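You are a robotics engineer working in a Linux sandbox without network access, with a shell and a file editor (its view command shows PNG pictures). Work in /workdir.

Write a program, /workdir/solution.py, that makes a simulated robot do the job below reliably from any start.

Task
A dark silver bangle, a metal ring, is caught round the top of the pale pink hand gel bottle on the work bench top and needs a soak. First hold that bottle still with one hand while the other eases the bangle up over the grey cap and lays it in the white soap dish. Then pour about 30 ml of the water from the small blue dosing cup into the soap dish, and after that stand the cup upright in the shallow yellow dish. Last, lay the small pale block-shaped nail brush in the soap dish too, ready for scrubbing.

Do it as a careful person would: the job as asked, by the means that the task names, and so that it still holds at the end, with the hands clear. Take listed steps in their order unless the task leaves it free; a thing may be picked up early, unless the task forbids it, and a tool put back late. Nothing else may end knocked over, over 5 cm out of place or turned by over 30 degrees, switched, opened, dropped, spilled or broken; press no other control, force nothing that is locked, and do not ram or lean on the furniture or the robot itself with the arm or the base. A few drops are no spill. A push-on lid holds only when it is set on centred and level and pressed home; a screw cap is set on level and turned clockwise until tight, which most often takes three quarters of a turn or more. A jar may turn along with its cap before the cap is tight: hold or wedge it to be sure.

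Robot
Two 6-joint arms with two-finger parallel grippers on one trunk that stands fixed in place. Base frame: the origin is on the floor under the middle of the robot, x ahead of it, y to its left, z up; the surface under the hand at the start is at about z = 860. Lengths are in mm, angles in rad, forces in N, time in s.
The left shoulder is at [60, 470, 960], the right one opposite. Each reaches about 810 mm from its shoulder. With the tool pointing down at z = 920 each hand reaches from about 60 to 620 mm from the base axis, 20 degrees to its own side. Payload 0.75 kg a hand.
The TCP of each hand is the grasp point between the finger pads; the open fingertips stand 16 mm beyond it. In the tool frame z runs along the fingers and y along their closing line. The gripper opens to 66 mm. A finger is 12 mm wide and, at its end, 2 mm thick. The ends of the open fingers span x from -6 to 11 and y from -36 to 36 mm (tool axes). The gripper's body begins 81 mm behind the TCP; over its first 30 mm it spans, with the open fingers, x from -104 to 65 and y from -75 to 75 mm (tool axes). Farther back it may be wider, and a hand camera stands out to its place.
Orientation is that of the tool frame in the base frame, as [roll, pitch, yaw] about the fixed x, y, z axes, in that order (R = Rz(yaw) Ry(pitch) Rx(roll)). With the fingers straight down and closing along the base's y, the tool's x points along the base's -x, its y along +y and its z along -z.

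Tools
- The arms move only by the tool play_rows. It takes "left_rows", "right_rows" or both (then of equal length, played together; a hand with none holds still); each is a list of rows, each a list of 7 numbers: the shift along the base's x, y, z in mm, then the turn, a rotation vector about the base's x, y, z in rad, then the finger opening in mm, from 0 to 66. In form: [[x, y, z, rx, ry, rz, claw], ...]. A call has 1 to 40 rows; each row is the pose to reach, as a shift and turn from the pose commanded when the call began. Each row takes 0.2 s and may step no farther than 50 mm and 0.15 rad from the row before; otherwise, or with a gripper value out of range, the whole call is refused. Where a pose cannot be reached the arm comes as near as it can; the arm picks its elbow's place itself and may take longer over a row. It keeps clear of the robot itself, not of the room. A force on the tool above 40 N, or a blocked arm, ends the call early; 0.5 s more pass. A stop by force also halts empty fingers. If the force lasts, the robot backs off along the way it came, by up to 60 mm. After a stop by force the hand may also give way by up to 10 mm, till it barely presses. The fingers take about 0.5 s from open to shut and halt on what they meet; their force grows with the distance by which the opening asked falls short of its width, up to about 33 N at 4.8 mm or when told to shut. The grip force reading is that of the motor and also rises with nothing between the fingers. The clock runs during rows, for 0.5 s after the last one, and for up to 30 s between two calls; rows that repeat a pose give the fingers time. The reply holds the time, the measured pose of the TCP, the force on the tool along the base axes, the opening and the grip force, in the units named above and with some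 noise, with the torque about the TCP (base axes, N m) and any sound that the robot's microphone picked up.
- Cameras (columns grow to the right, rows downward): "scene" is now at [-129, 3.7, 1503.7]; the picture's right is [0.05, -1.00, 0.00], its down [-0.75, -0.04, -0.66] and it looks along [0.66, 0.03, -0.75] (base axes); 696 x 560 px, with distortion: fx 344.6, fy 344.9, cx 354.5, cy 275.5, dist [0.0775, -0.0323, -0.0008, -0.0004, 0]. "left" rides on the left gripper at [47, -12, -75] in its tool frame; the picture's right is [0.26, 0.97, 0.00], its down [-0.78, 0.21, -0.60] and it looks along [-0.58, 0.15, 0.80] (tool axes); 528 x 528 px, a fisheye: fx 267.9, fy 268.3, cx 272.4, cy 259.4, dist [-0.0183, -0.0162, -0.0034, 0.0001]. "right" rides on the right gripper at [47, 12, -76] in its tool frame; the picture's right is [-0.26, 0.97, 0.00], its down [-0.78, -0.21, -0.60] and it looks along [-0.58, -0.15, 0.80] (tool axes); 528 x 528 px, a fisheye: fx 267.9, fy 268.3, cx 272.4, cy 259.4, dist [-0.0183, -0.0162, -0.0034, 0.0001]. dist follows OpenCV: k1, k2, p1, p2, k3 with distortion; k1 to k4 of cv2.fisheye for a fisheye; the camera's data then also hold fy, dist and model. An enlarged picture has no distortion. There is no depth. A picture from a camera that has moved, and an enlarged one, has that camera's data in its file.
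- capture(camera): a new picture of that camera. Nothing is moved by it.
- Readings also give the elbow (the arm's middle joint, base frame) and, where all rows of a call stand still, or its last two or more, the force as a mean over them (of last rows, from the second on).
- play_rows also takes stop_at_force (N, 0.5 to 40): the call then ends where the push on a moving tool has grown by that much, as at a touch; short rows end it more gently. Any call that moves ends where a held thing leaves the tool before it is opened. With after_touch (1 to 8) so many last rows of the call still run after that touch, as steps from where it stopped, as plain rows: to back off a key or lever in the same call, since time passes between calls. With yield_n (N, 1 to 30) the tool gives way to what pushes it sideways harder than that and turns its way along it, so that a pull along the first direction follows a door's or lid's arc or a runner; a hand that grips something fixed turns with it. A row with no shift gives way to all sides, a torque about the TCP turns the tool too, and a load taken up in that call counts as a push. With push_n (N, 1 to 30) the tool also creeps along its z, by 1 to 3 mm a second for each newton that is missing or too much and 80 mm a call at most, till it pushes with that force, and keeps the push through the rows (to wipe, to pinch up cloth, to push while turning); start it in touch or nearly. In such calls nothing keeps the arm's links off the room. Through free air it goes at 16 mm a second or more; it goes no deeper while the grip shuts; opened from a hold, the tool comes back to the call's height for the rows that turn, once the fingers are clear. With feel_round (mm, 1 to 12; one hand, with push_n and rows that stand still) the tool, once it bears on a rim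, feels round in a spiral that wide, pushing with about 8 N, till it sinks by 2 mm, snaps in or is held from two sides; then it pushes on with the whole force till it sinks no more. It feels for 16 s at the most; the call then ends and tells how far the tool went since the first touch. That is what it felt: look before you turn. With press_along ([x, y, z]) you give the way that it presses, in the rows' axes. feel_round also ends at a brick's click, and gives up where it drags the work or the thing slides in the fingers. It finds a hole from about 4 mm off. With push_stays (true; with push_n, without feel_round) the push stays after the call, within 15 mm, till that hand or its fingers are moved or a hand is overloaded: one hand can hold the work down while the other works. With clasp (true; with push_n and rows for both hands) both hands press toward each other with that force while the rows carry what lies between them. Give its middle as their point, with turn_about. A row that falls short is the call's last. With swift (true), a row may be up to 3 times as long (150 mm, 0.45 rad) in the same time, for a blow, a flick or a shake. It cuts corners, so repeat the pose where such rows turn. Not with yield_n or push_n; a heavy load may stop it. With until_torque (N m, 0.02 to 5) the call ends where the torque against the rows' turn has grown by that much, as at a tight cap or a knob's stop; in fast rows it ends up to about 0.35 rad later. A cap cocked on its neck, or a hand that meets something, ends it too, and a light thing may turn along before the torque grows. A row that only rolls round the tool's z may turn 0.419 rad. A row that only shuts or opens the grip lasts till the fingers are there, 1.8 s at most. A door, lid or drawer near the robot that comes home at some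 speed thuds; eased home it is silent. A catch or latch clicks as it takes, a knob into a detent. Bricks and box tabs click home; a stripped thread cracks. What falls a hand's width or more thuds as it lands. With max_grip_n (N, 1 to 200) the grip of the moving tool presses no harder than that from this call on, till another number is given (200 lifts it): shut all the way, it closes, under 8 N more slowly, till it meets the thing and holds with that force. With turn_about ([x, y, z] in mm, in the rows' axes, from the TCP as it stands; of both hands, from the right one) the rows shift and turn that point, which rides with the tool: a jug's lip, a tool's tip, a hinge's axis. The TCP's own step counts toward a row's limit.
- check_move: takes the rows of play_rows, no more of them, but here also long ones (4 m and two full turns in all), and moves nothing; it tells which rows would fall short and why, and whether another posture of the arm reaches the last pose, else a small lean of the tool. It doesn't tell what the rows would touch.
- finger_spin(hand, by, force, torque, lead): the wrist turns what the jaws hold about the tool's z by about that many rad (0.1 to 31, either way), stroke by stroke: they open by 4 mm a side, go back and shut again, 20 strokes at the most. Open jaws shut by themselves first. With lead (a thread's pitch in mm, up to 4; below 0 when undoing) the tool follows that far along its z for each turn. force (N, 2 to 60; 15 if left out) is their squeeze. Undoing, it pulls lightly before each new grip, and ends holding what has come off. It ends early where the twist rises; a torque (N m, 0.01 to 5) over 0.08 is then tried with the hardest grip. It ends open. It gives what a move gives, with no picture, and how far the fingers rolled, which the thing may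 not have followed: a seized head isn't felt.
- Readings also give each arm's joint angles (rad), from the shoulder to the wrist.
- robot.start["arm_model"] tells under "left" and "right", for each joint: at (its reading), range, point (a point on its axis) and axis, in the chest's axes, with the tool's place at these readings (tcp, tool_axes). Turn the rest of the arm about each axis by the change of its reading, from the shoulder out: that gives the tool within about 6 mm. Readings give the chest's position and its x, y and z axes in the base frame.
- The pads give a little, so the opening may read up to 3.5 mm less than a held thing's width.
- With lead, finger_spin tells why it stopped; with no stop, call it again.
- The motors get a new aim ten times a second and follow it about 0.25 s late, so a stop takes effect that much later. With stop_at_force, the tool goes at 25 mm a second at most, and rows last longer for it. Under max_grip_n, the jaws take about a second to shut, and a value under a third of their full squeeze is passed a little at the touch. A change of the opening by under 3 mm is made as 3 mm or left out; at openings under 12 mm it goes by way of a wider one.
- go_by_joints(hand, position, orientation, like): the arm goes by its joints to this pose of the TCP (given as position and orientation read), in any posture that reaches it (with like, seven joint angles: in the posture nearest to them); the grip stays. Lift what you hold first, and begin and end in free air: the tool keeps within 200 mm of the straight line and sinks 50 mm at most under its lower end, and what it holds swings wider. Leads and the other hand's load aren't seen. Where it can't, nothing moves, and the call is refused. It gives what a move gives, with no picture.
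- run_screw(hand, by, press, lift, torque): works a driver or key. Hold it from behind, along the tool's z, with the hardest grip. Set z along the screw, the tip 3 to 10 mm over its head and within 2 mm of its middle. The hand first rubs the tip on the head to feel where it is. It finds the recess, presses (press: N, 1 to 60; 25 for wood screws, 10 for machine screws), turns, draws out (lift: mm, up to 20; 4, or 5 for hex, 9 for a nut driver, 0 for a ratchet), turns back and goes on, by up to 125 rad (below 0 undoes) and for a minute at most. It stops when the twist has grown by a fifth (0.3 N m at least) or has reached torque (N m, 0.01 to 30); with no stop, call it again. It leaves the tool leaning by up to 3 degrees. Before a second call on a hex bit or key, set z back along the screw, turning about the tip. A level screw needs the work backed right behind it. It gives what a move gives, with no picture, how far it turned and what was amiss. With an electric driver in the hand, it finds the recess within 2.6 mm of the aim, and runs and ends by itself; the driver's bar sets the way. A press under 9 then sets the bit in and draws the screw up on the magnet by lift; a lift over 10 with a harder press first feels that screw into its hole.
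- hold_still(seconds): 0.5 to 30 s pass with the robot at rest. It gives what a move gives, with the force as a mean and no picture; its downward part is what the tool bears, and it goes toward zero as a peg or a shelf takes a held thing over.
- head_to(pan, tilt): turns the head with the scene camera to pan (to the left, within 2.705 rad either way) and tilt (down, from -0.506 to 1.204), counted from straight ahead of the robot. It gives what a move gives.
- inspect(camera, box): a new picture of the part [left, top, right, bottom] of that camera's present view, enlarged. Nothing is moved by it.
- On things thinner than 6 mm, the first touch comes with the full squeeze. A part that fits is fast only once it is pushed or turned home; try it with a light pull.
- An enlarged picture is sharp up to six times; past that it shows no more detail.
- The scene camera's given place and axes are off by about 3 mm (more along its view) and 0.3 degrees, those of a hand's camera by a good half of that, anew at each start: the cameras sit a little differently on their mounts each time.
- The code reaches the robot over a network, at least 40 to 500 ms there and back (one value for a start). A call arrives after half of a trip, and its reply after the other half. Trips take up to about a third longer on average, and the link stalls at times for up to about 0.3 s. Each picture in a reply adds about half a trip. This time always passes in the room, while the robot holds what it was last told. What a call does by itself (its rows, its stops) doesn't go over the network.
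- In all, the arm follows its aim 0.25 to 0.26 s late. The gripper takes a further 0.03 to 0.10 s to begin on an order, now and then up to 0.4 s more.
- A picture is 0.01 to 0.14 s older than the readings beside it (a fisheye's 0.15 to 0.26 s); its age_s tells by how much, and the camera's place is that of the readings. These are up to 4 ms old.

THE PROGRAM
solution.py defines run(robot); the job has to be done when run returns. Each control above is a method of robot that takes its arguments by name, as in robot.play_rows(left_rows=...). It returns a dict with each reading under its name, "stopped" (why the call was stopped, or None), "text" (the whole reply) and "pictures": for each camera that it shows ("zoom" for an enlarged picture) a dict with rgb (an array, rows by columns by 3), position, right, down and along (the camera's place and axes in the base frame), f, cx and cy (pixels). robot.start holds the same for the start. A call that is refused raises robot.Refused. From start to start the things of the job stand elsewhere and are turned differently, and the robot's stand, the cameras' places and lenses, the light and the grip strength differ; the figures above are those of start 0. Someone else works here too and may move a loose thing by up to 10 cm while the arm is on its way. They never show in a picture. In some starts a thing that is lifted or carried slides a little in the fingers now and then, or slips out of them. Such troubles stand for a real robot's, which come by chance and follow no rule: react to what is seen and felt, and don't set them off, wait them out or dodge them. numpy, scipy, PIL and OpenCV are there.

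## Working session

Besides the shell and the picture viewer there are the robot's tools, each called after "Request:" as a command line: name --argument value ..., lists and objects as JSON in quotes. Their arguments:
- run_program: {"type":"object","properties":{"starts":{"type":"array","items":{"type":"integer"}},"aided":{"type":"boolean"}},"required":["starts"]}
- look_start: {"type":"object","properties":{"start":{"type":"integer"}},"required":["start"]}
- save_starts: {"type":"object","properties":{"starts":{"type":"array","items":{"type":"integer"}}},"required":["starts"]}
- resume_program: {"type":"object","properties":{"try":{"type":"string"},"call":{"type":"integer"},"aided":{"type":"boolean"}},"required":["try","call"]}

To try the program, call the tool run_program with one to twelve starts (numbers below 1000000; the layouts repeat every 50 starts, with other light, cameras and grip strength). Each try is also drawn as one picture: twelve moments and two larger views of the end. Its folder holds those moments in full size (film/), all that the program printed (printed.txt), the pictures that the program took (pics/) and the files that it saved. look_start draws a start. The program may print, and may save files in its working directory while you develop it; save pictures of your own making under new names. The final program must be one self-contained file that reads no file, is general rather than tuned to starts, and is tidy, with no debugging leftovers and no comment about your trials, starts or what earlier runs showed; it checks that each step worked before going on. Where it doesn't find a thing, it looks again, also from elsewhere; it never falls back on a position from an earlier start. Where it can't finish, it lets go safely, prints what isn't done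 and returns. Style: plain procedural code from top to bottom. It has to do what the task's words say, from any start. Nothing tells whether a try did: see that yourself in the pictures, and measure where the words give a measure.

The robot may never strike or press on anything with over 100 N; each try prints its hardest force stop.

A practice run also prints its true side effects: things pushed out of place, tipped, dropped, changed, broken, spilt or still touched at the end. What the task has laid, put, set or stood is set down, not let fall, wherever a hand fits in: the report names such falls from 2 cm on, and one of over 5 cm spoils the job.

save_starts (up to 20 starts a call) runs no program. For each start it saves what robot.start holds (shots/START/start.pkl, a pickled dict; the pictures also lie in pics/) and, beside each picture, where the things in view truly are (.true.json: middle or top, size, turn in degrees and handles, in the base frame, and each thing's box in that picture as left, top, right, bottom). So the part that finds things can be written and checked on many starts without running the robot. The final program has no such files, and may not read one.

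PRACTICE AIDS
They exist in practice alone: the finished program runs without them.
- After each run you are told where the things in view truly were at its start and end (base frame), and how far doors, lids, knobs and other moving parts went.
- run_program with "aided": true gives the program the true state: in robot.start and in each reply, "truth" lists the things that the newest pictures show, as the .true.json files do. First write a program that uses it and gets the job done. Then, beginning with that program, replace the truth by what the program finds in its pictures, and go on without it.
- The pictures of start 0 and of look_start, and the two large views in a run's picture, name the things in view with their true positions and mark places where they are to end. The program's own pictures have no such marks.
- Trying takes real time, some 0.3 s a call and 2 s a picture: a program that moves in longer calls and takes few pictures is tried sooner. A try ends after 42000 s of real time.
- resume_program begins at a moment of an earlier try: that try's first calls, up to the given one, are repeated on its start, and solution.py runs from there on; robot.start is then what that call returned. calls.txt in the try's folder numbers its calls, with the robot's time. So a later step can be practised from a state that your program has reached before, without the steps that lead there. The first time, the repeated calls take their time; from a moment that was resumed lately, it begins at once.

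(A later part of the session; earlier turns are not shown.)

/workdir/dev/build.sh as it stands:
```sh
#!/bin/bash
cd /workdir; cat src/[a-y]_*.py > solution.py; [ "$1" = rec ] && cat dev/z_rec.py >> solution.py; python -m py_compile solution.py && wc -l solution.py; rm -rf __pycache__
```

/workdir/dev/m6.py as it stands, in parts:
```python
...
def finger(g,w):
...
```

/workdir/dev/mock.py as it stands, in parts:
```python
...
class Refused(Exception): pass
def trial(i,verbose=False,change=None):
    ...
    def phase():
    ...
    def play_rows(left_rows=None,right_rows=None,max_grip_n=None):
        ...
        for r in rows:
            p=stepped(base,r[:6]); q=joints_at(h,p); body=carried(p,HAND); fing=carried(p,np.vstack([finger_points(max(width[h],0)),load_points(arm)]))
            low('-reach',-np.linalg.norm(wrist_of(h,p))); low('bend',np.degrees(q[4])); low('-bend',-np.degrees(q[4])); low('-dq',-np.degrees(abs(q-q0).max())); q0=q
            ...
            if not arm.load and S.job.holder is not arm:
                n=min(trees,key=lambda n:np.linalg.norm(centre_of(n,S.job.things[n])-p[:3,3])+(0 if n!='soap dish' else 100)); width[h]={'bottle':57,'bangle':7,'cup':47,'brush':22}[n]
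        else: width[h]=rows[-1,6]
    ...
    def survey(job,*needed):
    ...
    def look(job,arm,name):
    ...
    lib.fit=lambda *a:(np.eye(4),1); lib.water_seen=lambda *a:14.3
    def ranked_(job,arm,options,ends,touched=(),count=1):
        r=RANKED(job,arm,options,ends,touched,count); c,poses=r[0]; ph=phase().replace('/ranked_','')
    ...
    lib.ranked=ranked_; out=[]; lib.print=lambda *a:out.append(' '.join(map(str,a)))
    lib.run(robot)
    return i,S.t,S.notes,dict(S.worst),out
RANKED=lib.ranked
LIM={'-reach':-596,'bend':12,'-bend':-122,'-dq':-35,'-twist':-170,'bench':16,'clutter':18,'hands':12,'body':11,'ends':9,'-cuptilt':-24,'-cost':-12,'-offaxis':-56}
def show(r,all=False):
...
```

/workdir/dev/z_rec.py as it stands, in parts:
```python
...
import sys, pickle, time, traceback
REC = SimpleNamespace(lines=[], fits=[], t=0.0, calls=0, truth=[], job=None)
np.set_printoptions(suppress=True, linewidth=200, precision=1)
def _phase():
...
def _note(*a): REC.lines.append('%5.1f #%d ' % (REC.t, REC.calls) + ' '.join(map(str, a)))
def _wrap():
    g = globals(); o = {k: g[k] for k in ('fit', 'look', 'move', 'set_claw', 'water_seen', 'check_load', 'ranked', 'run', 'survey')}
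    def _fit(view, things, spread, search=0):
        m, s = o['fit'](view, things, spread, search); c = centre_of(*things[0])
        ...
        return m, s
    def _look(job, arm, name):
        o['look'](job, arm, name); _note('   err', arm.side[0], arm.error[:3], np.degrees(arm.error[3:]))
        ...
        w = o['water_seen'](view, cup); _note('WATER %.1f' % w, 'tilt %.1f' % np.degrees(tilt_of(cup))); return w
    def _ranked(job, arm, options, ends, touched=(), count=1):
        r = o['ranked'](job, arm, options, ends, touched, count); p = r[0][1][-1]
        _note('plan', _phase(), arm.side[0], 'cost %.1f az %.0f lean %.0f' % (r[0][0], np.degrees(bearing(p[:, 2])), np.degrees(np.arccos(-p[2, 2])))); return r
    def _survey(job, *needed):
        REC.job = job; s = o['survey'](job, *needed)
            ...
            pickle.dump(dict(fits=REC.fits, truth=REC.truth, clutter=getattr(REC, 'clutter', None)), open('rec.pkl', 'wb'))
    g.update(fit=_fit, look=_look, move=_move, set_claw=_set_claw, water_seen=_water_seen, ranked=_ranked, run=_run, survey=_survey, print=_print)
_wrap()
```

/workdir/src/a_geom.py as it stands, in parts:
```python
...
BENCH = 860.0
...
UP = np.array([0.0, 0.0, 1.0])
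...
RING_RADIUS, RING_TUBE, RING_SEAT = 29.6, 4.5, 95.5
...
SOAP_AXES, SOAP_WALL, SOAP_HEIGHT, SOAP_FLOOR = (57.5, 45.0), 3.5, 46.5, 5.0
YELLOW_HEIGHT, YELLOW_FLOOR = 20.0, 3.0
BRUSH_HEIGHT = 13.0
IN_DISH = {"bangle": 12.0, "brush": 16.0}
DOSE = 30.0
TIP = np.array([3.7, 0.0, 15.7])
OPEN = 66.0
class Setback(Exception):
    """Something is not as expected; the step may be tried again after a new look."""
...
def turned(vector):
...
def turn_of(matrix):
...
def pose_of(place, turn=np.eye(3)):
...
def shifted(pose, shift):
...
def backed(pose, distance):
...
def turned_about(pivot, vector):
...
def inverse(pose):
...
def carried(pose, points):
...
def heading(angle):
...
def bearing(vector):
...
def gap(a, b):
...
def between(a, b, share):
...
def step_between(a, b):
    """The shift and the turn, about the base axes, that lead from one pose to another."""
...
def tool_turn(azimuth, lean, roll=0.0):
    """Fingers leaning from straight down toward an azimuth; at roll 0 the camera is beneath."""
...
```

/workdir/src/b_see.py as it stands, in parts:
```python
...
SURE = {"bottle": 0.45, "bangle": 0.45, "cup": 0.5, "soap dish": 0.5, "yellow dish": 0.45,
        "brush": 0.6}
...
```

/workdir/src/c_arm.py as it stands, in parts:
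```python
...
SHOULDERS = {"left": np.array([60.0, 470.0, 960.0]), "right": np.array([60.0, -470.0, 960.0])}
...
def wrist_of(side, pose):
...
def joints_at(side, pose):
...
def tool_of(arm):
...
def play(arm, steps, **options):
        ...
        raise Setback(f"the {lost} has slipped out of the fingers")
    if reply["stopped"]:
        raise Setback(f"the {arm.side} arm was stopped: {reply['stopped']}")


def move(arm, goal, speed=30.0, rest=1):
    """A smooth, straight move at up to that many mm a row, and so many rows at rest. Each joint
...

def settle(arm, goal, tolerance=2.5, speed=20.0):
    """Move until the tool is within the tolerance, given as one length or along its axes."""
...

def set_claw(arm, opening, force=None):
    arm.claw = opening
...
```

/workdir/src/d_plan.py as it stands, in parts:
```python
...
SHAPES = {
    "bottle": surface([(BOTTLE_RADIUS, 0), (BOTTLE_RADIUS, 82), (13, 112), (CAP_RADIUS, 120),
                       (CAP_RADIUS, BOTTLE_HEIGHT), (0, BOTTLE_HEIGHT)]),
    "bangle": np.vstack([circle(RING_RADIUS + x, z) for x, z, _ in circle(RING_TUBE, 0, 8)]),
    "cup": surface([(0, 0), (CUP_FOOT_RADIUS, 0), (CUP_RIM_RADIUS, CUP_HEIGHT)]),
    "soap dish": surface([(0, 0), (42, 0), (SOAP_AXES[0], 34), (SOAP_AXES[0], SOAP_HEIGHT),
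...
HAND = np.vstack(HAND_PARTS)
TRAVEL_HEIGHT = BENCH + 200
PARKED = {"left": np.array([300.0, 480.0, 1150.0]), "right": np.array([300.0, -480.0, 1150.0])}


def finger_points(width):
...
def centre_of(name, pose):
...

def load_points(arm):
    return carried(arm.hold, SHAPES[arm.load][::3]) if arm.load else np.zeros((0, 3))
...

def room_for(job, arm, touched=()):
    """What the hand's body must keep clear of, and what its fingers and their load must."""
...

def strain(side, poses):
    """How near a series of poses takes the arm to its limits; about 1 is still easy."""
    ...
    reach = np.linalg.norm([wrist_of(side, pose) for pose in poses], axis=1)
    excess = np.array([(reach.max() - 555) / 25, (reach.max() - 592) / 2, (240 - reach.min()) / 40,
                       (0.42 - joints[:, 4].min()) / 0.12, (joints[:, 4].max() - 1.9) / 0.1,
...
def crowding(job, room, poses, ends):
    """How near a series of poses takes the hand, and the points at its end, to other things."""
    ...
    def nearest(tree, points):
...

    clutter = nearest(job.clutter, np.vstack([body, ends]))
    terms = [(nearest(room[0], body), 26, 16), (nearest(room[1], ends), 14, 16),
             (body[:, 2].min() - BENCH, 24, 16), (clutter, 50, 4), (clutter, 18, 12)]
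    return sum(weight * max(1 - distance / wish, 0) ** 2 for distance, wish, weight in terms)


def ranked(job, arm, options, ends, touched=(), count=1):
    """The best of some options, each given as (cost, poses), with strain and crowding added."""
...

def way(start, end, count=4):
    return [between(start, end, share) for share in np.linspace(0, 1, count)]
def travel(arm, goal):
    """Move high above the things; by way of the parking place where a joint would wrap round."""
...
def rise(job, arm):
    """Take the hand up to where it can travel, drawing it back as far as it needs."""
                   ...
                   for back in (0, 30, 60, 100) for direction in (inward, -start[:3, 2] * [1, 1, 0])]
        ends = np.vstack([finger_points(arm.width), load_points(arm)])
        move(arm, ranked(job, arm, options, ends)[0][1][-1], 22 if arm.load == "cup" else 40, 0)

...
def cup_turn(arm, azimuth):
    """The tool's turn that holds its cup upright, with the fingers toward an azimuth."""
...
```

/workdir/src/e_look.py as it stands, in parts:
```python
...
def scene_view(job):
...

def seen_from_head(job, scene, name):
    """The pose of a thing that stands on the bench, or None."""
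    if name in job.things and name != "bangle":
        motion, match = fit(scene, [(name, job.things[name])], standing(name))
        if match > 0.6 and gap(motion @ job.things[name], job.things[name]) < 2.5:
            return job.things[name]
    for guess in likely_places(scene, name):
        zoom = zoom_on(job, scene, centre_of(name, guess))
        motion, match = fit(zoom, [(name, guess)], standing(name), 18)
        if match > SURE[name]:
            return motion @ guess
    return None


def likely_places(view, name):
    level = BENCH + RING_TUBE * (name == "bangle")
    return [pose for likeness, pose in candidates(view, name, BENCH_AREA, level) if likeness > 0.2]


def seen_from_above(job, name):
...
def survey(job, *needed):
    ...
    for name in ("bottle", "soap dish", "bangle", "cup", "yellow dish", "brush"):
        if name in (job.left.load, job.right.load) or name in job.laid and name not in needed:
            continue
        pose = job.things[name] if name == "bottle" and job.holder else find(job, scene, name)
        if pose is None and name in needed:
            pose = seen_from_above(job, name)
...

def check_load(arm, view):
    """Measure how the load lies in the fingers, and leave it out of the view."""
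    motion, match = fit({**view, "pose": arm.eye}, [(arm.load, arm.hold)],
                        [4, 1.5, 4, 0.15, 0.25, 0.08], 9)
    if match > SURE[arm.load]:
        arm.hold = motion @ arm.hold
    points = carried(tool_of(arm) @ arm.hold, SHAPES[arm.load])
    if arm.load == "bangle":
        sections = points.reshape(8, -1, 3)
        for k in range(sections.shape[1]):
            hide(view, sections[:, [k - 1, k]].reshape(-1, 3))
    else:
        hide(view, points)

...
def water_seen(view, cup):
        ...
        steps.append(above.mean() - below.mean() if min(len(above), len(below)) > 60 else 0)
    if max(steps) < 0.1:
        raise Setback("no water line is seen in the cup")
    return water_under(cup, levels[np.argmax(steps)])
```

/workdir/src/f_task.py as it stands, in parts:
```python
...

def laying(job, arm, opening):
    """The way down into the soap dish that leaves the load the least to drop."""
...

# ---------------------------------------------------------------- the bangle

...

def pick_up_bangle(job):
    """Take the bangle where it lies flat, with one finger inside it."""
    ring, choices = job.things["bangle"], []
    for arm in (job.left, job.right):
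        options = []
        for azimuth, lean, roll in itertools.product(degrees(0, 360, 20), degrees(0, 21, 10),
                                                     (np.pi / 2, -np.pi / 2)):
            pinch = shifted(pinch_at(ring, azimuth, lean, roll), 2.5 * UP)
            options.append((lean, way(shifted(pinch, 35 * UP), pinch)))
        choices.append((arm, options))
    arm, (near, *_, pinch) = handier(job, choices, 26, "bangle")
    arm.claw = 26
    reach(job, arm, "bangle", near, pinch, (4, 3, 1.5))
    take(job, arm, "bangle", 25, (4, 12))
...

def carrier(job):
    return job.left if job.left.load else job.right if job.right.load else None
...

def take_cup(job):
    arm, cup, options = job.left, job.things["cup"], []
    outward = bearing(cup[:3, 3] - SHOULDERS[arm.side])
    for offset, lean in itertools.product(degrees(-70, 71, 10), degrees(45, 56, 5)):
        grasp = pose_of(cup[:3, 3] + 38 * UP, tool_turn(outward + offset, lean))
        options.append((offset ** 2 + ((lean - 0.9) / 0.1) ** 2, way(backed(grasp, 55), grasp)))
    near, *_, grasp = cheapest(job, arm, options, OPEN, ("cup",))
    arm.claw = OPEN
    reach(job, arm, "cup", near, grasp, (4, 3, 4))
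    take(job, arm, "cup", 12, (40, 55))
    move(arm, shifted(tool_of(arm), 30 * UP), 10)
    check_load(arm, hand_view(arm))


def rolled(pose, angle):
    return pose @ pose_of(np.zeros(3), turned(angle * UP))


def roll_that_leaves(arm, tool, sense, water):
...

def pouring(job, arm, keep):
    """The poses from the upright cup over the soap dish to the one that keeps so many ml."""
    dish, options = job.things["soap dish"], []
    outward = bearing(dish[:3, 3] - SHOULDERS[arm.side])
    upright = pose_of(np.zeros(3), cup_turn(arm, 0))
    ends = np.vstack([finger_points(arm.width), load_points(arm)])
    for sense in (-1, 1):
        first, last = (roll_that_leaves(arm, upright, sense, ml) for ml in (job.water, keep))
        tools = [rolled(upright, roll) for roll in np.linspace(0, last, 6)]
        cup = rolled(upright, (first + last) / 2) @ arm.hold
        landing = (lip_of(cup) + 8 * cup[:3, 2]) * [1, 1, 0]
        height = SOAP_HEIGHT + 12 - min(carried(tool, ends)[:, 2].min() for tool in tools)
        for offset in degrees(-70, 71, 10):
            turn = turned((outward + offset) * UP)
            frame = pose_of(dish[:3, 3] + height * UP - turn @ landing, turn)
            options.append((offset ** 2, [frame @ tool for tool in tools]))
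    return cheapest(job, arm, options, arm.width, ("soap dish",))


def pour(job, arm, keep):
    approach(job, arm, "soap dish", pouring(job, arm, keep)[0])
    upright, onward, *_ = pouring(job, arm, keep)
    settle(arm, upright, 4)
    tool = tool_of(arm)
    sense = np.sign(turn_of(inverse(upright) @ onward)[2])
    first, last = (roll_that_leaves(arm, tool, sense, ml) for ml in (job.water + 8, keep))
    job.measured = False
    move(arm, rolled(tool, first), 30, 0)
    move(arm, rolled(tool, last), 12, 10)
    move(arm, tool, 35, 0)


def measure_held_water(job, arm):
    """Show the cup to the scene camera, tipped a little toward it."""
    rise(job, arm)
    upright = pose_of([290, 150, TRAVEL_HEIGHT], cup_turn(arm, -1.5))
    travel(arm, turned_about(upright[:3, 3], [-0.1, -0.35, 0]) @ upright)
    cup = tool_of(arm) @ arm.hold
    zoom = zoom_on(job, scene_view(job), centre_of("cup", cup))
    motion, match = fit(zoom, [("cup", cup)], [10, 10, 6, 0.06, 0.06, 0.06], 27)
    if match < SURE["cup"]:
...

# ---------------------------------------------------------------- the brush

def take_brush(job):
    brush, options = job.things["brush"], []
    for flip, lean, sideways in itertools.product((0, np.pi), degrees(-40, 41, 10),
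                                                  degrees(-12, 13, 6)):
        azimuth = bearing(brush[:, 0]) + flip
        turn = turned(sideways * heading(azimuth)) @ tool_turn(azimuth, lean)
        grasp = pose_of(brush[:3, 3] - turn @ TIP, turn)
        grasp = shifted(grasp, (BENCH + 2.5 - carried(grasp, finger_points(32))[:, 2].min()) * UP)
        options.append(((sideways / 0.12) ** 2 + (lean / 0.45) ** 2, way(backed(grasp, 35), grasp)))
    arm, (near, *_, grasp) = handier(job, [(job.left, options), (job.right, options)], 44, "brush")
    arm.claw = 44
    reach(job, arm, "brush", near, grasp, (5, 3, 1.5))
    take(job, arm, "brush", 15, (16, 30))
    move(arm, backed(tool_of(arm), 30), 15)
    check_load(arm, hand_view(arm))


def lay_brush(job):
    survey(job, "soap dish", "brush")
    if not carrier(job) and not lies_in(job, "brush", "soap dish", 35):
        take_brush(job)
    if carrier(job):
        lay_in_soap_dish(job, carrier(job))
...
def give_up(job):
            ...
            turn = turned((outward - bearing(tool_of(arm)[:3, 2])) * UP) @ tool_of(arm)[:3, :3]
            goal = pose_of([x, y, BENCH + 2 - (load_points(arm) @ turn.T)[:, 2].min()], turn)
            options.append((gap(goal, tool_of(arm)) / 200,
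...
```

```bash
cd /workdir && cp -r src /tmp/src_run010 && python - <<'E'
import re
def sub(path, old, new, count=1):
    s=open(path).read(); assert s.count(old)>=1, (path, old); open(path,'w').write(s.replace(old,new,count))
def between_marks(path, start, end, new):
    s=open(path).read(); a=s.index(start); b=s.index(end,a); open(path,'w').write(s[:a]+new+s[b:])

# ---- arm
sub('src/c_arm.py','''    if reply["stopped"]:
        raise''','''    if reply["stopped"]:
        arm.slack = np.zeros(6)
        raise''')
between_marks('src/c_arm.py','def settle(','def set_claw','''def settle(arm, goal, tolerance, tries=3):
    """Move until the tool is within the tolerance, given as one length or along its axes."""
    for _ in range(tries):
        if np.linalg.norm(carried(inverse(goal), tool_of(arm)[:3, 3]) / tolerance) < 1:
            return
        move(arm, goal, 20)


''')

# ---- plan
between_marks('src/d_plan.py','def room_for(','def strain(','''def room_for(job, arm, touched):
    """What the hand's body must keep clear of, and what its fingers and their load must."""
    other = job.right if arm is job.left else job.left
    points = {name: carried(pose, SHAPES[name]) for name, pose in job.things.items()}
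    points["hand"] = carried(tool_of(other), np.vstack([HAND, finger_points(other.width)]))
    return (cKDTree(np.vstack(list(points.values()))),
            cKDTree(np.vstack([p for name, p in points.items() if name not in touched])))


''')
between_marks('src/d_plan.py','def load_points(','def room_for(','''def load_points(name, hold):
    return carried(hold, SHAPES[name][::3]) if name else np.zeros((0, 3))


def end_points(arm, width):
    return np.vstack([finger_points(width), load_points(arm.load, arm.hold)])


''')
between_marks('src/d_plan.py','def ranked(','def way(','''def best_of(job, side, room, options, ends):
    """The best of some options, each given as (cost, poses), with strain and crowding added."""
    best = (np.inf, None)
    for cost, poses in sorted(options, key=lambda option: option[0]):
        if cost < best[0]:
            cost += strain(side, poses)
        if cost < best[0]:
            cost += crowding(job, room, poses, ends)
        if cost < best[0]:
            best = (cost, poses)
    return best


def cheapest(job, arm, options, width, touched=(), limit=COST_LIMIT):
    room = room_for(job, arm, touched)
    cost, poses = best_of(job, arm.side, room, options, end_points(arm, width))
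    if cost > limit:
        raise Setback(f"the {arm.side} hand finds no free way")
    return poses


def effort(start, end):
    return np.linalg.norm(step_between(start, end)[3:]) + gap(start, end) / 200


''')
sub('src/d_plan.py','''TRAVEL_HEIGHT = BENCH + 200
''','''TRAVEL_HEIGHT = BENCH + 200
COST_LIMIT = 40
''')
sub('src/d_plan.py','''        ends = np.vstack([finger_points(arm.width), load_points(arm)])
        move(arm, ranked(job, arm, options, ends)[0][1][-1], 22 if arm.load == "cup" else 40, 0)''',
'''        goal = cheapest(job, arm, options, arm.width, limit=np.inf)[-1]
        move(arm, goal, 22 if arm.load == "cup" else 40, 0)''')
sub('src/d_plan.py','(reach.max() - 555) / 25, (reach.max() - 592) / 2','(reach.max() - 550) / 22, (reach.max() - 588) / 3')

# ---- look
between_marks('src/e_look.py','def check_load(','    points = carried(tool_of(arm) @ arm.hold, SHAPES','''def check_load(arm, view):
    """Find out whether the load has slid in the fingers, and leave it out of the view."""
    own = {**view, "pose": arm.eye}
    if arm.load == "cup":
        own["hidden"] = own["black"] = np.zeros_like(view["hidden"])
    _, unmoved = fit(own, [(arm.load, arm.hold)], [0.2, 0.2, 0.2, 0, 0, 0])
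    best, held = max(unmoved + 0.1, SURE[arm.load]), arm.hold
    for pitch, search in ((0, 9), (-0.15, 0), (0.15, 0)):
        guess = turned_about(centre_of(arm.load, held), [0, pitch, 0]) @ held
        motion, match = fit(own, [(arm.load, guess)], [4, 1.5, 4, 0.15, 0.25, 0.08], search)
        if match > best:
            best, arm.hold = match, motion @ guess
''')
between_marks('src/e_look.py','def seen_from_head(','def likely_places','''def seen_from_head(job, scene, name):
    """The pose of a thing that stands on the bench, or None."""
    for guess in likely_places(scene, name):
        zoom = zoom_on(job, scene, centre_of(name, guess))
        motion, match = fit(zoom, [(name, guess)], standing(name), 18)
        if match > SURE[name]:
            return motion @ guess
    return None


def unmoved(job, scene, name):
    if name not in job.things:
        return False
    pose = job.things[name]
    motion, match = fit(scene, [(name, pose)], standing(name))
    return match > 0.6 and gap(motion @ pose, pose) < 6


''')
between_marks('src/e_look.py','''        if name in (job.left.load, job.right.load) or name in job.laid''','''        if pose is None and name in needed:''','''        if name in (job.left.load, job.right.load) or name == "bottle" and job.holder:
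            continue
        if name not in needed and (name in job.laid or unmoved(job, scene, name)):
            continue
        pose = find(job, scene, name)
''')
sub('src/e_look.py','''    if max(steps) < 0.1:
        raise Setback("no water line is seen in the cup")
    return water_under(cup, levels[np.argmax(steps)])''','''    return water_under(cup, levels[np.argmax(steps)]) if max(steps) > 0.1 else 0.0''')

# ---- task
T='src/f_task.py'
between_marks(T,'def laying(','# ---------------------------------------------------------------- the bangle','''def layings(job, side, start, name, hold, opening):
    """Ways down into the soap dish and out again; they cost by what the load has left to drop."""
    dish, centre = job.things["soap dish"], centre_of(name, hold)
    load, fingers = load_points(name, hold) - centre, finger_points(opening) - centre
    floor = IN_DISH["bangle"] + RING_TUBE + 2 if name == "brush" else SOAP_FLOOR
    shifts = np.array([[x, y, 0] for x in range(-12, 13, 4) for y in (-4, 0, 4)], float)
    outward = bearing(dish[:3, 3] - SHOULDERS[side])
    options = []
    for azimuth, lean, roll in itertools.product(outward + degrees(-60, 61, 15), degrees(0, 50, 8),
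                                                 degrees(-180, 180, 30)):
        turn = tool_turn(azimuth, lean, roll)
        if abs((turn @ hold[:3, :3])[2, 2]) < 0.55:
            continue
        under, beside = (shifts[:, None] + points @ turn.T @ dish[:3, :3]
                         for points in (load, fingers))
        heights = np.maximum((np.maximum(dish_height(under, 1), floor) - under[..., 2]).max(1),
                             (dish_height(beside, 4) + 1 - beside[..., 2]).max(1))
        best = np.argmin(heights + 0.15 * np.linalg.norm(shifts, axis=1))
        goal = pose_of(carried(dish, shifts[best] + heights[best] * UP) - turn @ centre, turn)
        near = shifted(goal, (SOAP_HEIGHT + 10 - heights[best] - under[best, :, 2].min()) * UP)
        options.append((((heights[best] - floor) / 9) ** 2 + effort(start, near),
                        [near, between(near, goal, 0.5), goal, backed(goal, 25), backed(goal, 50)]))
    return options


def lay_in_soap_dish(job, arm):
    opening = arm.width + 9

    def plan():
        options = layings(job, arm.side, tool_of(arm), arm.load, arm.hold, opening)
        return cheapest(job, arm, options, opening, ("soap dish", "bangle"))

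    rise(job, arm)
    approach(job, arm, "soap dish", plan()[0])
    near, _, goal, *_ = plan()
    if effort(tool_of(arm), near) > 0.2:
        move(arm, near, 20)
        look(job, arm, "soap dish")
    move(arm, goal, 12)
    settle(arm, goal, 3.5, 1)
    release(job, arm, opening, 50)


def handiest(job, name, grasps):
    """The hand and the grasp that best suit both taking a thing and laying it in the soap dish.
    Each kind of grasp is given as the opening, the thing's width and its options."""
    ranking = []
    for arm in (job.left, job.right):
        room = room_for(job, arm, (name,))
        ranking += [(*best_of(job, arm.side, room, options, finger_points(opening)),
                     arm, opening, width) for opening, width, options in grasps]
    best = (2 * COST_LIMIT, None)
    for cost, poses, arm, opening, width in sorted(ranking, key=lambda entry: entry[0])[:10]:
        if cost + 3 < best[0] and cost < COST_LIMIT:
            hold = inverse(poses[-1]) @ job.things[name]
            ends = np.vstack([finger_points(width + 9), load_points(name, hold)])
            cost += best_of(job, arm.side, room_for(job, arm, ("soap dish", "bangle", name)),
                            layings(job, arm.side, poses[0], name, hold, width + 9), ends)[0]
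            if cost < best[0]:
                best = (cost, (arm, poses[0], poses[-1], opening, width))
    if best[1] is None:
        raise Setback(f"neither hand finds a free way to the {name}")
    return best[1]


''')
between_marks(T,'def pick_up_bangle(','def carrier(','''def pick_up_bangle(job):
    """Take the bangle where it lies flat, with one finger inside it."""
    grasps = []
    for lean, roll in itertools.product(degrees(0, 21, 10), (np.pi / 2, -np.pi / 2)):
        pinches = [shifted(pinch_at(job.things["bangle"], azimuth, lean, roll), 2.5 * UP)
                   for azimuth in degrees(0, 360, 20)]
        grasps.append((26, 2 * RING_TUBE, [(0, way(shifted(p, 35 * UP), p)) for p in pinches]))
    arm, near, pinch, arm.claw, _ = handiest(job, "bangle", grasps)
    reach(job, arm, "bangle", near, pinch, (4, 3, 1.5))
    take(job, arm, "bangle", 25, (4, 12))


''')
between_marks(T,'def take_cup(','def rolled(','''def take_cup(job):
    """The farther off the soap dish is, the flatter the hand lies."""
    arm, cup, options = job.left, job.things["cup"], []
    outward = bearing(cup[:3, 3] - SHOULDERS[arm.side])
    far = np.linalg.norm(job.things["soap dish"][:3, 3] - SHOULDERS[arm.side])
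    wish = np.interp(far, [600, 700], [0.9, 1.0])
    for offset, lean in itertools.product(degrees(-70, 71, 10), degrees(45, 58, 3)):
        grasp = pose_of(cup[:3, 3] + 38 * UP, tool_turn(outward + offset, lean))
        options.append((offset ** 2 + ((lean - wish) / 0.1) ** 2, way(backed(grasp, 55), grasp)))
    near, *_, grasp = cheapest(job, arm, options, OPEN, ("cup",))
    arm.claw = OPEN
    reach(job, arm, "cup", near, grasp, (4, 3, 4))
    take(job, arm, "cup", 12, (40, 55))
    move(arm, shifted(tool_of(arm), 30 * UP), 10)
    check_load(arm, hand_view(arm))


''')
between_marks(T,'def pouring(','# ---------------------------------------------------------------- the brush','''def pouring(job, arm, keep):
    """The poses from the full cup over the soap dish to the one that keeps so many ml.
    The cup is best dipped forward a little, so that the water leaves it far from the finger."""
    dish, ends, options = job.things["soap dish"], end_points(arm, arm.width), []
    outward = bearing(dish[:3, 3] - SHOULDERS[arm.side])
    for sense, dip in itertools.product((-1, 1), degrees(-4, 9, 4) * (job.water < 65)):
        start = pose_of(np.zeros(3), turned([0, dip, 0]) @ cup_turn(arm, 0))
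        first, last = (roll_that_leaves(arm, start, sense, ml) for ml in (job.water, keep))
        tools = [rolled(start, roll) for roll in np.linspace(0, last, 6)]
        cup = rolled(start, (first + last) / 2) @ arm.hold
        landing = (lip_of(cup) + 8 * cup[:3, 2]) * [1, 1, 0]
        height = SOAP_HEIGHT + 12 - min(carried(tool, ends)[:, 2].min() for tool in tools)
        for offset in degrees(-70, 71, 10):
            turn = turned((outward + offset) * UP)
            frame = pose_of(dish[:3, 3] + height * UP - turn @ landing, turn)
            cost = offset ** 2 + ((0.14 - dip) / 0.12) ** 2 + effort(tool_of(arm), frame @ start)
            options.append((cost, [frame @ tool for tool in tools]))
    return cheapest(job, arm, options, arm.width, ("soap dish",))


def pour(job, arm, amount):
    """Water runs over the rim ever more slowly, so the cup is tipped for a few ml more."""
    keep = max(job.water - amount - min(2.6 + 0.17 * amount, 4.5), 0.3)
    approach(job, arm, "soap dish", pouring(job, arm, keep)[0])
    start, onward, *_ = pouring(job, arm, keep)
    settle(arm, start, 4)
    tool = tool_of(arm)
    sense = np.sign(turn_of(inverse(start) @ onward)[2])
    first, last = (roll_that_leaves(arm, tool, sense, ml) for ml in (job.water + 6, keep))
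    job.measured = False
    try:
        move(arm, rolled(tool, first), 30, 0)
        move(arm, rolled(tool, last), 12, 10)
    finally:
        move(arm, tool, 35, 0)


def measure_held_water(job, arm):
    """Show the cup to the scene camera, tipped a little toward it."""
    rise(job, arm)
    upright = pose_of([290, 150, TRAVEL_HEIGHT], cup_turn(arm, -1.5))
    tip = np.clip((62 - job.water) / 50, 0, 0.35) * np.array([-0.3, -1, 0])
    travel(arm, turned_about(upright[:3, 3], tip) @ upright)
    cup = tool_of(arm) @ arm.hold
    zoom = zoom_on(job, scene_view(job), centre_of("cup", cup))
    motion, match = fit(zoom, [("cup", cup)], [10, 10, 6, 0.06, 0.06, 0.06], 27)
    if match < SURE["cup"]:
        raise Setback("the cup is not seen in the hand")
    job.water, job.measured = water_seen(zoom, motion @ cup), True


def measure_standing_water(job, scene):
    cup = job.things["cup"]
    zoom = zoom_on(job, scene, centre_of("cup", cup))
    water = water_seen(zoom, fit(zoom, [("cup", cup)], standing("cup"))[0] @ cup)
    if water < DOSE / 2:
        raise Setback("too little water is seen in the cup")
    job.filled = job.water = water


def pour_water(job):
    arm = job.left
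    if not arm.load:
        scene = survey(job, "cup", "soap dish")
        if job.filled is None:
            measure_standing_water(job, scene)
        take_cup(job)
    for pours_left in (3, 2, 1, 0):
        if not job.measured:
            measure_held_water(job, arm)
        missing = DOSE - (job.filled - job.water)
        if missing < 3 or job.water < 3:
            return
        if pours_left:
            pour(job, arm, missing)
    raise Setback("too little water has come out of the cup")


def standings(job, arm):
    """Ways to stand the held cup in the middle of the yellow dish and to draw the hand back."""
    dish, options = job.things["yellow dish"], []
    outward = bearing(dish[:3, 3] - SHOULDERS[arm.side])
    for offset in degrees(-80, 81, 10):
        turn = cup_turn(arm, outward + offset)
        goal = pose_of(dish[:3, 3] + (YELLOW_FLOOR + 0.5) * UP - turn @ arm.hold[:3, 3], turn)
        near = shifted(goal, 35 * UP)
        options.append((offset ** 2 + effort(tool_of(arm), near), [near, goal, backed(goal, 55)]))
    return cheapest(job, arm, options, OPEN, ("yellow dish",))


def stand_cup(job):
    arm = job.left
    if not arm.load:
        survey(job, "cup", "yellow dish")
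        if lies_in(job, "cup", "yellow dish", 22):
            return
        take_cup(job)
    approach(job, arm, "yellow dish", standings(job, arm)[0])
    near, goal, _ = standings(job, arm)
    if effort(tool_of(arm), near) > 0.2:
        move(arm, near, 20)
        look(job, arm, "yellow dish")
    move(arm, goal, 10)
    settle(arm, goal, 3.5, 1)
    release(job, arm, arm.width + 16, 55)
    survey(job, "cup", "yellow dish")
    if not lies_in(job, "cup", "yellow dish", 22):
        raise Setback("the cup does not stand in the yellow dish")


''')
between_marks(T,'def take_brush(','def lay_brush(','''def take_brush(job):
    """Take the brush by its long sides or, where those are hemmed in, by its ends."""
    brush, grasps = job.things["brush"], []
    for quarter, lean in itertools.product(range(4), degrees(-48, 49, 12)):
        width, options = BRUSH_SIZE[1 - quarter % 2], []
        for skew, sideways in itertools.product(degrees(-10, 11, 10), degrees(-10, 11, 5)):
            azimuth = bearing(brush[:, 0]) + quarter * np.pi / 2 + skew
            turn = turned(sideways * heading(azimuth)) @ tool_turn(azimuth, lean)
            grasp = pose_of(brush[:3, 3] - turn @ TIP, turn)
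            grasp[2, 3] += BENCH + 2 - carried(grasp, finger_points(width + 8))[:, 2].min()
            cost = 2 * (quarter % 2) + (sideways * width / 2.9) ** 2 + (skew / 0.13) ** 2
            options += [(cost + (lean / 0.5) ** 2, way(backed(grasp, 35), grasp)),
                        (cost + (lean / 0.5) ** 2 + 0.5, way(shifted(grasp, 35 * UP), grasp))]
        grasps.append((min(width + 18, OPEN), width, options))
    arm, near, grasp, arm.claw, width = handiest(job, "brush", grasps)
    reach(job, arm, "brush", near, grasp, (5, 3, 1.5))
    take(job, arm, "brush", 15, (width - 8, width + 6))
    move(arm, near, 15)
    check_load(arm, hand_view(arm))


''')
sub(T,'(load_points(arm) @ turn.T)','(load_points(arm.load, arm.hold) @ turn.T)')
sub('src/a_geom.py','BRUSH_HEIGHT = 13.0','BRUSH_SIZE, BRUSH_HEIGHT = (50.0, 24.0), 13.0')

# ---- dev helpers
sub('dev/z_rec.py',"'ranked', 'run'","'cheapest', 'handiest', 'run'")
between_marks('dev/z_rec.py','    def _ranked(','    def _survey','''    def _cheapest(job, arm, options, width, touched=(), limit=COST_LIMIT):
        c, poses = best_of(job, arm.side, room_for(job, arm, touched), options, end_points(arm, width)); p = poses[-1]
        _note('plan', _phase(), arm.side[0], 'cost %.1f az %.0f lean %.0f reach %.0f' % (c, np.degrees(bearing(p[:, 2])), np.degrees(np.arccos(-p[2, 2])), max(np.linalg.norm(wrist_of(arm.side, q)) for q in poses)))
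        if c > limit: raise Setback("no free way")
        return poses
    def _handiest(job, name, grasps):
        r = o['handiest'](job, name, grasps); p = r[2]
        _note('plan', _phase(), r[0].side[0], 'width %.0f az %.0f lean %.0f' % (r[4], np.degrees(bearing(p[:, 2])), np.degrees(np.arccos(-p[2, 2])))); return r
    def _check_load(arm, view):
        h = arm.hold; REC.quiet = []; hid = view['hidden'].copy()
        try: o['check_load'](arm, view)
        finally: q, REC.quiet = REC.quiet, None
        c = centre_of(arm.load, arm.hold)
        _note('HOLD', len(REC.fits), _phase(), arm.load, 'matches', ' '.join('%.2f' % s for s in q), 'kept' if h is arm.hold else 'd %s rot %s' % (c - centre_of(arm.load, h), np.degrees(turn_of(arm.hold @ inverse(h)))), 'w %.1f' % arm.width)
        _keep({**view, 'pose': arm.eye, 'hidden': hid}, [(arm.load, h)], None, 0, arm.hold @ inverse(h), max(q), '/check_load')
''')
between_marks('dev/z_rec.py','    def _fit(','    def _look','''    def _keep(view, things, spread, search, m, s, tail=''):
        pic = {k: v for k, v in view.items() if k in ('position', 'right', 'down', 'along', 'f', 'fy', 'cx', 'cy', 'dist', 'model', 'pose')}
        REC.fits.append(dict(pic=pic, rgb=view['rgb'], hidden=view['hidden'].copy(), things=list(things), spread=spread, search=search, motion=m, match=s, phase=_phase() + tail, t=REC.t))
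    def _fit(view, things, spread, search=0):
        m, s = o['fit'](view, things, spread, search); c = centre_of(*things[0])
        if REC.quiet is not None: REC.quiet.append(s); return m, s
        _note('FIT', len(REC.fits), _phase(), things[0][0], 'match %.2f' % s, 'd', carried(m, c) - c, 'rot', np.degrees(turn_of(m)), 'search %d' % search)
        _keep(view, things, spread, search, m, s)
        return m, s
''')
sub('dev/z_rec.py','ranked=_ranked,','cheapest=_cheapest, handiest=_handiest, check_load=_check_load,')
sub('dev/z_rec.py','job=None)','job=None, quiet=None)')
sub('dev/mock.py','load_points(arm)]','load_points(arm.load,arm.hold)]')
between_marks('dev/mock.py','    def ranked_(','    lib.run(robot)','''    def cheapest_(job,arm,options,width,touched=(),limit=COST_LIMIT):
        c,poses=best_of(job,arm.side,room_for(job,arm,touched),options,end_points(arm,width)); ph=phase().replace('/cheapest_','')
        if -c<S.worst['-cost'][0] and 'rise' not in ph: S.worst['-cost']=(-c,ph)
        if verbose:
            p=poses[-1]; print('   %-60s %s cost %.1f az %.0f lean %.0f at %s'%(ph,arm.side[0],c,np.degrees(bearing(p[:,2])),np.degrees(np.arccos(-p[2,2])),(p[:3,3]-BENCH*UP).round(0)),'q',np.degrees(joints_at(arm.side,p)).round(0))
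        if c>limit: raise Setback('no way '+ph)
        return poses
    def handiest_(job,name,grasps):
        t=time.time(); r=HANDIEST(job,name,grasps); S.width=r[4]-1; S.notes.append('[%s w%.0f lean %.0f %.1fs]'%(r[0].side[0],r[4],np.degrees(np.arccos(-r[2][2,2])),time.time()-t)); return r
    lib.cheapest=cheapest_; lib.handiest=handiest_; out=[]; lib.print=lambda *a:out.append(' '.join(map(str,a)))
''')
sub('dev/mock.py','RANKED=lib.ranked','HANDIEST=lib.handiest')
sub('dev/mock.py',"'brush':22}[n]","'brush':getattr(S,'width',22)}[n]")
sub('dev/mock.py',"'-reach':-596","'-reach':-590")
E
time python dev/mock.py 2>&1 | cut -c1-140
```

```text
0 t 184 bangle drop 12 tilt 30 [r w24 lean 12 2.5s] brush drop 8 tilt 12
1 t 175 bangle drop 14 tilt 34 [r w24 lean 24 2.8s] brush drop 6 tilt 8
2 t 177 bangle drop 14 tilt 34 [r w24 lean 24 5.5s] brush drop 9 tilt 16
3 t 177 bangle drop 14 tilt 34 [r w24 lean 36 2.9s] brush drop 4 tilt 4
4 t 175 bangle drop 14 tilt 34 [r w24 lean 0 1.6s] brush drop 6 tilt 16
5 t 182 bangle drop 14 tilt 35 [r w24 lean 24 3.9s] brush drop 5 tilt 7
6 t 176 bangle drop 22 tilt 48 [r w24 lean 12 3.1s] brush drop 4 tilt 4 
      bend 11 pour_water/measure_held_water/travel 
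      -cost -14 soak_bangle/lay_in_soap_dish/plan
7 t 178 bangle drop 14 tilt 35 [r w24 lean 0 2.7s] brush drop 7 tilt 24
8 t 174 bangle drop 18 tilt 30 [r w24 lean 24 7.3s] brush drop 14 tilt 24 
      -cost -13 lay_brush/lay_in_soap_dish/plan
9 t 176 bangle drop 14 tilt 34 [r w24 lean 0 2.5s] brush drop 4 tilt 8
10 t 173 bangle drop 12 tilt 30 [r w24 lean 24 3.7s] brush drop 9 tilt 16
11 t 173 bangle drop 14 tilt 35 [r w24 lean 0 2.9s] brush drop 6 tilt 8
12 t 176 bangle drop 13 tilt 30 [l w24 lean 12 2.4s] brush drop 8 tilt 12
13 t 176 bangle drop 21 tilt 35 [r w24 lean 0 3.5s] brush drop 6 tilt 16
14 t 177 bangle drop 14 tilt 34 [r w24 lean 24 2.8s] brush drop 2 tilt 0 
      body 1 lay_brush/take_brush/reach 
      -cost -15 lay_brush/take_brush/reach/approach/lookout
15 t 178 bangle drop 14 tilt 34 [r w24 lean 0 2.1s] brush drop 6 tilt 16
16 t 175 bangle drop 14 tilt 34 [r w24 lean 24 3.8s] brush drop 8 tilt 16
17 t 186 bangle drop 12 tilt 30 [r w24 lean 12 3.4s] brush drop 5 tilt 8
18 t 175 bangle drop 14 tilt 34 [l w24 lean 24 3.3s] brush drop 6 tilt 8
19 t 181 bangle drop 17 tilt 40 [r w24 lean 0 2.2s] brush drop 6 tilt 16
20 t 172 bangle drop 12 tilt 30 [l w24 lean 12 1.8s] brush drop 4 tilt 4
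21 t 175 bangle drop 14 tilt 34 [r w24 lean 36 3.1s] brush drop 8 tilt 13
22 t 175 bangle drop 15 tilt 35 [l w24 lean 0 1.5s] brush drop 4 tilt 8
23 t 176 bangle drop 22 tilt 48 [r w24 lean 0 2.5s] brush drop 7 tilt 24 
      clutter 16 pour_water/pour 
      -cost -15 soak_bangle/lay_in_soap_dish/plan
24 t 173 bangle drop 14 tilt 35 [l w24 lean 12 2.5s] brush drop 5 tilt 8
25 t 177 bangle drop 13 tilt 30 [r w24 lean 24 4.9s] brush drop 8 tilt 16
26 t 175 bangle drop 12 tilt 30 [r w24 lean 24 4.6s] brush drop 9 tilt 16
27 t 176 bangle drop 13 tilt 30 [l w24 lean 12 2.8s] brush drop 7 tilt 21
28 t 176 bangle drop 14 tilt 35 [l w24 lean 24 6.7s] brush drop 6 tilt 11
29 t 186 bangle drop 12 tilt 30 [r w24 lean 24 3.0s] brush drop 8 tilt 8
30 t 176 bangle drop 14 tilt 34 [r w24 lean 0 2.3s] brush drop 2 tilt 0 
      bend 12 pour_water/measure_held_water/travel
31 t 184 bangle drop 15 tilt 35 [l w50 lean 0 3.8s] brush drop 4 tilt 8
32 t 181 bangle drop 13 tilt 30 [r w24 lean 24 4.4s] brush drop 3 tilt 0
33 t 176 bangle drop 14 tilt 35 [r w24 lean 0 2.3s] brush drop 7 tilt 24
34 t 173 bangle drop 14 tilt 35 [l w24 lean 12 2.6s] brush drop 7 tilt 14
35 t 183 bangle drop 14 tilt 34 [r w24 lean 0 1.9s] brush drop 6 tilt 16
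36 t 188 bangle drop 13 tilt 30 [l w24 lean 0 2.2s] brush drop 3 tilt 0
37 t 183 bangle drop 20 tilt 47 [r w24 lean 12 4.1s] brush drop 5 tilt 8 
      bend 6 pour_water/measure_held_water/travel 
      -dq -40 pour_water/measure_held_water/travel 
      -cost -12 soak_bangle/lay_in_soap_dish/plan
38 t 177 bangle drop 14 tilt 34 [r w24 lean 24 3.5s] brush drop 8 tilt 16 
      -reach -598 lay_brush/take_brush/reach/approach/travel 
      -cost -18 lay_brush/take_brush/reach/approach/lookout
39 t 175 bangle drop 14 tilt 34 [r w24 lean 36 3.2s] brush drop 5 tilt 6
40 t 178 bangle drop 14 tilt 34 [r w24 lean 16 2.5s] brush drop 6 tilt 9 
      body 6 lay_brush/take_brush/reach/approach
41 t 186 bangle drop 12 tilt 30 [r w24 lean 12 2.5s] brush drop 5 tilt 8
42 t 181 bangle drop 14 tilt 35 [l w24 lean 12 3.2s] brush drop 7 tilt 21
43 t 173 bangle drop 12 tilt 30 [l w24 lean 0 1.0s] brush drop 4 tilt 8
44 t 182 bangle drop 12 tilt 30 [r w24 lean 24 3.4s] brush drop 6 tilt 12
45 t 180 bangle drop 14 tilt 35 [l w24 lean 0 3.5s] brush drop 4 tilt 8
46 t 178 bangle drop 14 tilt 34 [r w24 lean 12 3.1s] brush drop 5 tilt 8
47 t 173 bangle drop 14 tilt 35 [r w24 lean 24 4.5s] brush drop 9 tilt 16
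48 t 179 bangle drop 14 tilt 35 [l w24 lean 0 1.4s] brush drop 3 tilt 0 
      -reach -594 soak_bangle/survey/park/travel
49 t 174 bangle drop 12 tilt 30 [r w24 lean 0 1.8s] brush drop 6 tilt 16
real	2m27.756s
user	4m49.064s
sys	0m0.768s
```

```bash
cd /workdir && python - <<'E'
def sub(path, old, new, count=1):
    s=open(path).read(); assert s.count(old)>=1, (path, old); open(path,'w').write(s.replace(old,new,count))
sub('src/d_plan.py','''    clutter = nearest(job.clutter, np.vstack([body, ends]))
    terms = [(nearest(room[0], body), 26, 16), (nearest(room[1], ends), 14, 16),
             (body[:, 2].min() - BENCH, 24, 16), (clutter, 50, 4), (clutter, 18, 12)]
    return sum(weight * max(1 - distance / wish, 0) ** 2 for distance, wish, weight in terms)''',
'''    clutter = nearest(job.clutter, np.vstack([body, ends]))
    shares = np.array([nearest(room[0], body) / 26, nearest(room[1], ends) / 14,
                       (body[:, 2].min() - BENCH) / 24])
    return (np.sum(14 * np.maximum(1 - shares, 0) ** 2 + 30 * np.maximum(1 - 2 * shares, 0) ** 2)
            + 4 * (1 - clutter / 50) ** 2 + 12 * max(1 - clutter / 18, 0) ** 2)''')
E
cat > dev/t10.py <<'E'
import sys; sys.path.insert(0,'/workdir/dev')
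import mock, lib
from lib import *
H=mock.HANDIEST
def h(job,name,grasps):
    out=[]
    for arm in (job.left,job.right):
        room=room_for(job,arm,(name,))
        for o,w,opts in grasps:
            c,p=best_of(job,arm.side,room,opts,finger_points(o))
            if c<45:
                hold=inverse(p[-1])@job.things[name]; ends=np.vstack([finger_points(w+9),load_points(name,hold)])
                l=best_of(job,arm.side,room_for(job,arm,('soap dish','bangle',name)),layings(job,arm.side,p[0],name,hold,w+9),ends)[0]
                out.append((c,'%s w%d cost %.1f strain %.1f crowd %.1f az %.0f lean %.0f lay %.1f'%(arm.side,w,c,strain(arm.side,p),crowding(job,room,p,finger_points(o)),np.degrees(bearing(p[-1][:,2])),np.degrees(np.arccos(-p[-1][2,2])),l)))
    for c,s in sorted(out)[:7]: print(s)
    return H(job,name,grasps)
mock.HANDIEST=h
for i in sys.argv[1:]: mock.show(mock.trial(int(i)))
E
python dev/t10.py 14 40 38 8
```

```text
right w24 cost 30.1 strain 12.8 crowd 13.3 az -9 lean 16 lay 2.5
right w24 cost 38.8 strain 2.5 crowd 32.2 az 11 lean 16 lay 1.5
right w24 cost 40.8 strain 0.0 crowd 39.6 az 40 lean 24 lay 1.2
14 t 194 bangle drop 14 tilt 34 [r w24 lean 16 7.0s] brush drop 4 tilt 3 
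      -reach -593 lay_brush/take_brush/reach/approach 
      body 5 lay_brush/lay_in_soap_dish/rise 
      -cost -23 lay_brush/take_brush/reach/approach/lookout
right w50 cost 18.0 strain 7.7 crowd 4.2 az 18 lean 5 lay 4.0
right w24 cost 18.1 strain 2.2 crowd 11.9 az -21 lean 16 lay 2.6
right w50 cost 21.9 strain 6.7 crowd 2.2 az -33 lean 16 lay 3.1
right w50 cost 22.1 strain 5.8 crowd 11.9 az 8 lean 5 lay 4.2
right w50 cost 25.8 strain 3.9 crowd 8.9 az -33 lean 16 lay 3.0
right w24 cost 29.0 strain 12.4 crowd 14.5 az 98 lean 10 lay 2.2
right w50 cost 29.5 strain 12.8 crowd 10.5 az 110 lean 13 lay 3.4
40 t 178 bangle drop 14 tilt 34 [r w24 lean 16 9.4s] brush drop 6 tilt 9 
      body 6 lay_brush/take_brush/reach/approach
right w24 cost 0.2 strain 0.0 crowd 0.0 az -54 lean 12 lay 4.5
right w24 cost 0.6 strain 0.0 crowd 0.1 az 36 lean 5 lay 4.2
right w24 cost 0.9 strain 0.1 crowd 0.1 az -54 lean 24 lay 3.4
right w24 cost 1.2 strain 0.0 crowd 0.0 az -43 lean 24 lay 3.3
right w24 cost 1.6 strain 0.0 crowd 0.9 az -32 lean 13 lay 3.8
left w24 cost 2.1 strain 1.3 crowd 0.1 az -54 lean 24 lay 1.3
right w24 cost 2.3 strain 0.0 crowd 0.0 az 26 lean 5 lay 4.1
38 t 177 bangle drop 14 tilt 34 [r w24 lean 24 15.0s] brush drop 8 tilt 16 
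      -reach -598 lay_brush/take_brush/reach/approach/travel 
      -cost -18 lay_brush/take_brush/reach/approach/lookout
right w24 cost 1.9 strain 0.0 crowd 0.7 az 25 lean 24 lay 12.3
right w24 cost 2.4 strain 0.3 crowd 0.0 az 29 lean 36 lay 13.4
right w24 cost 2.6 strain 0.5 crowd 0.0 az 29 lean 36 lay 11.5
right w24 cost 3.3 strain 0.3 crowd 0.0 az 15 lean 24 lay 13.1
right w24 cost 5.2 strain 0.0 crowd 1.1 az 7 lean 16 lay 13.2
right w50 cost 5.4 strain 0.0 crowd 0.0 az -44 lean 36 lay 15.3
right w50 cost 5.4 strain 0.0 crowd 0.1 az -44 lean 36 lay 15.1
8 t 184 bangle drop 18 tilt 30 [r w24 lean 36 20.3s] brush drop 21 tilt 41 
      -cost -13 lay_brush/lay_in_soap_dish/plan
```

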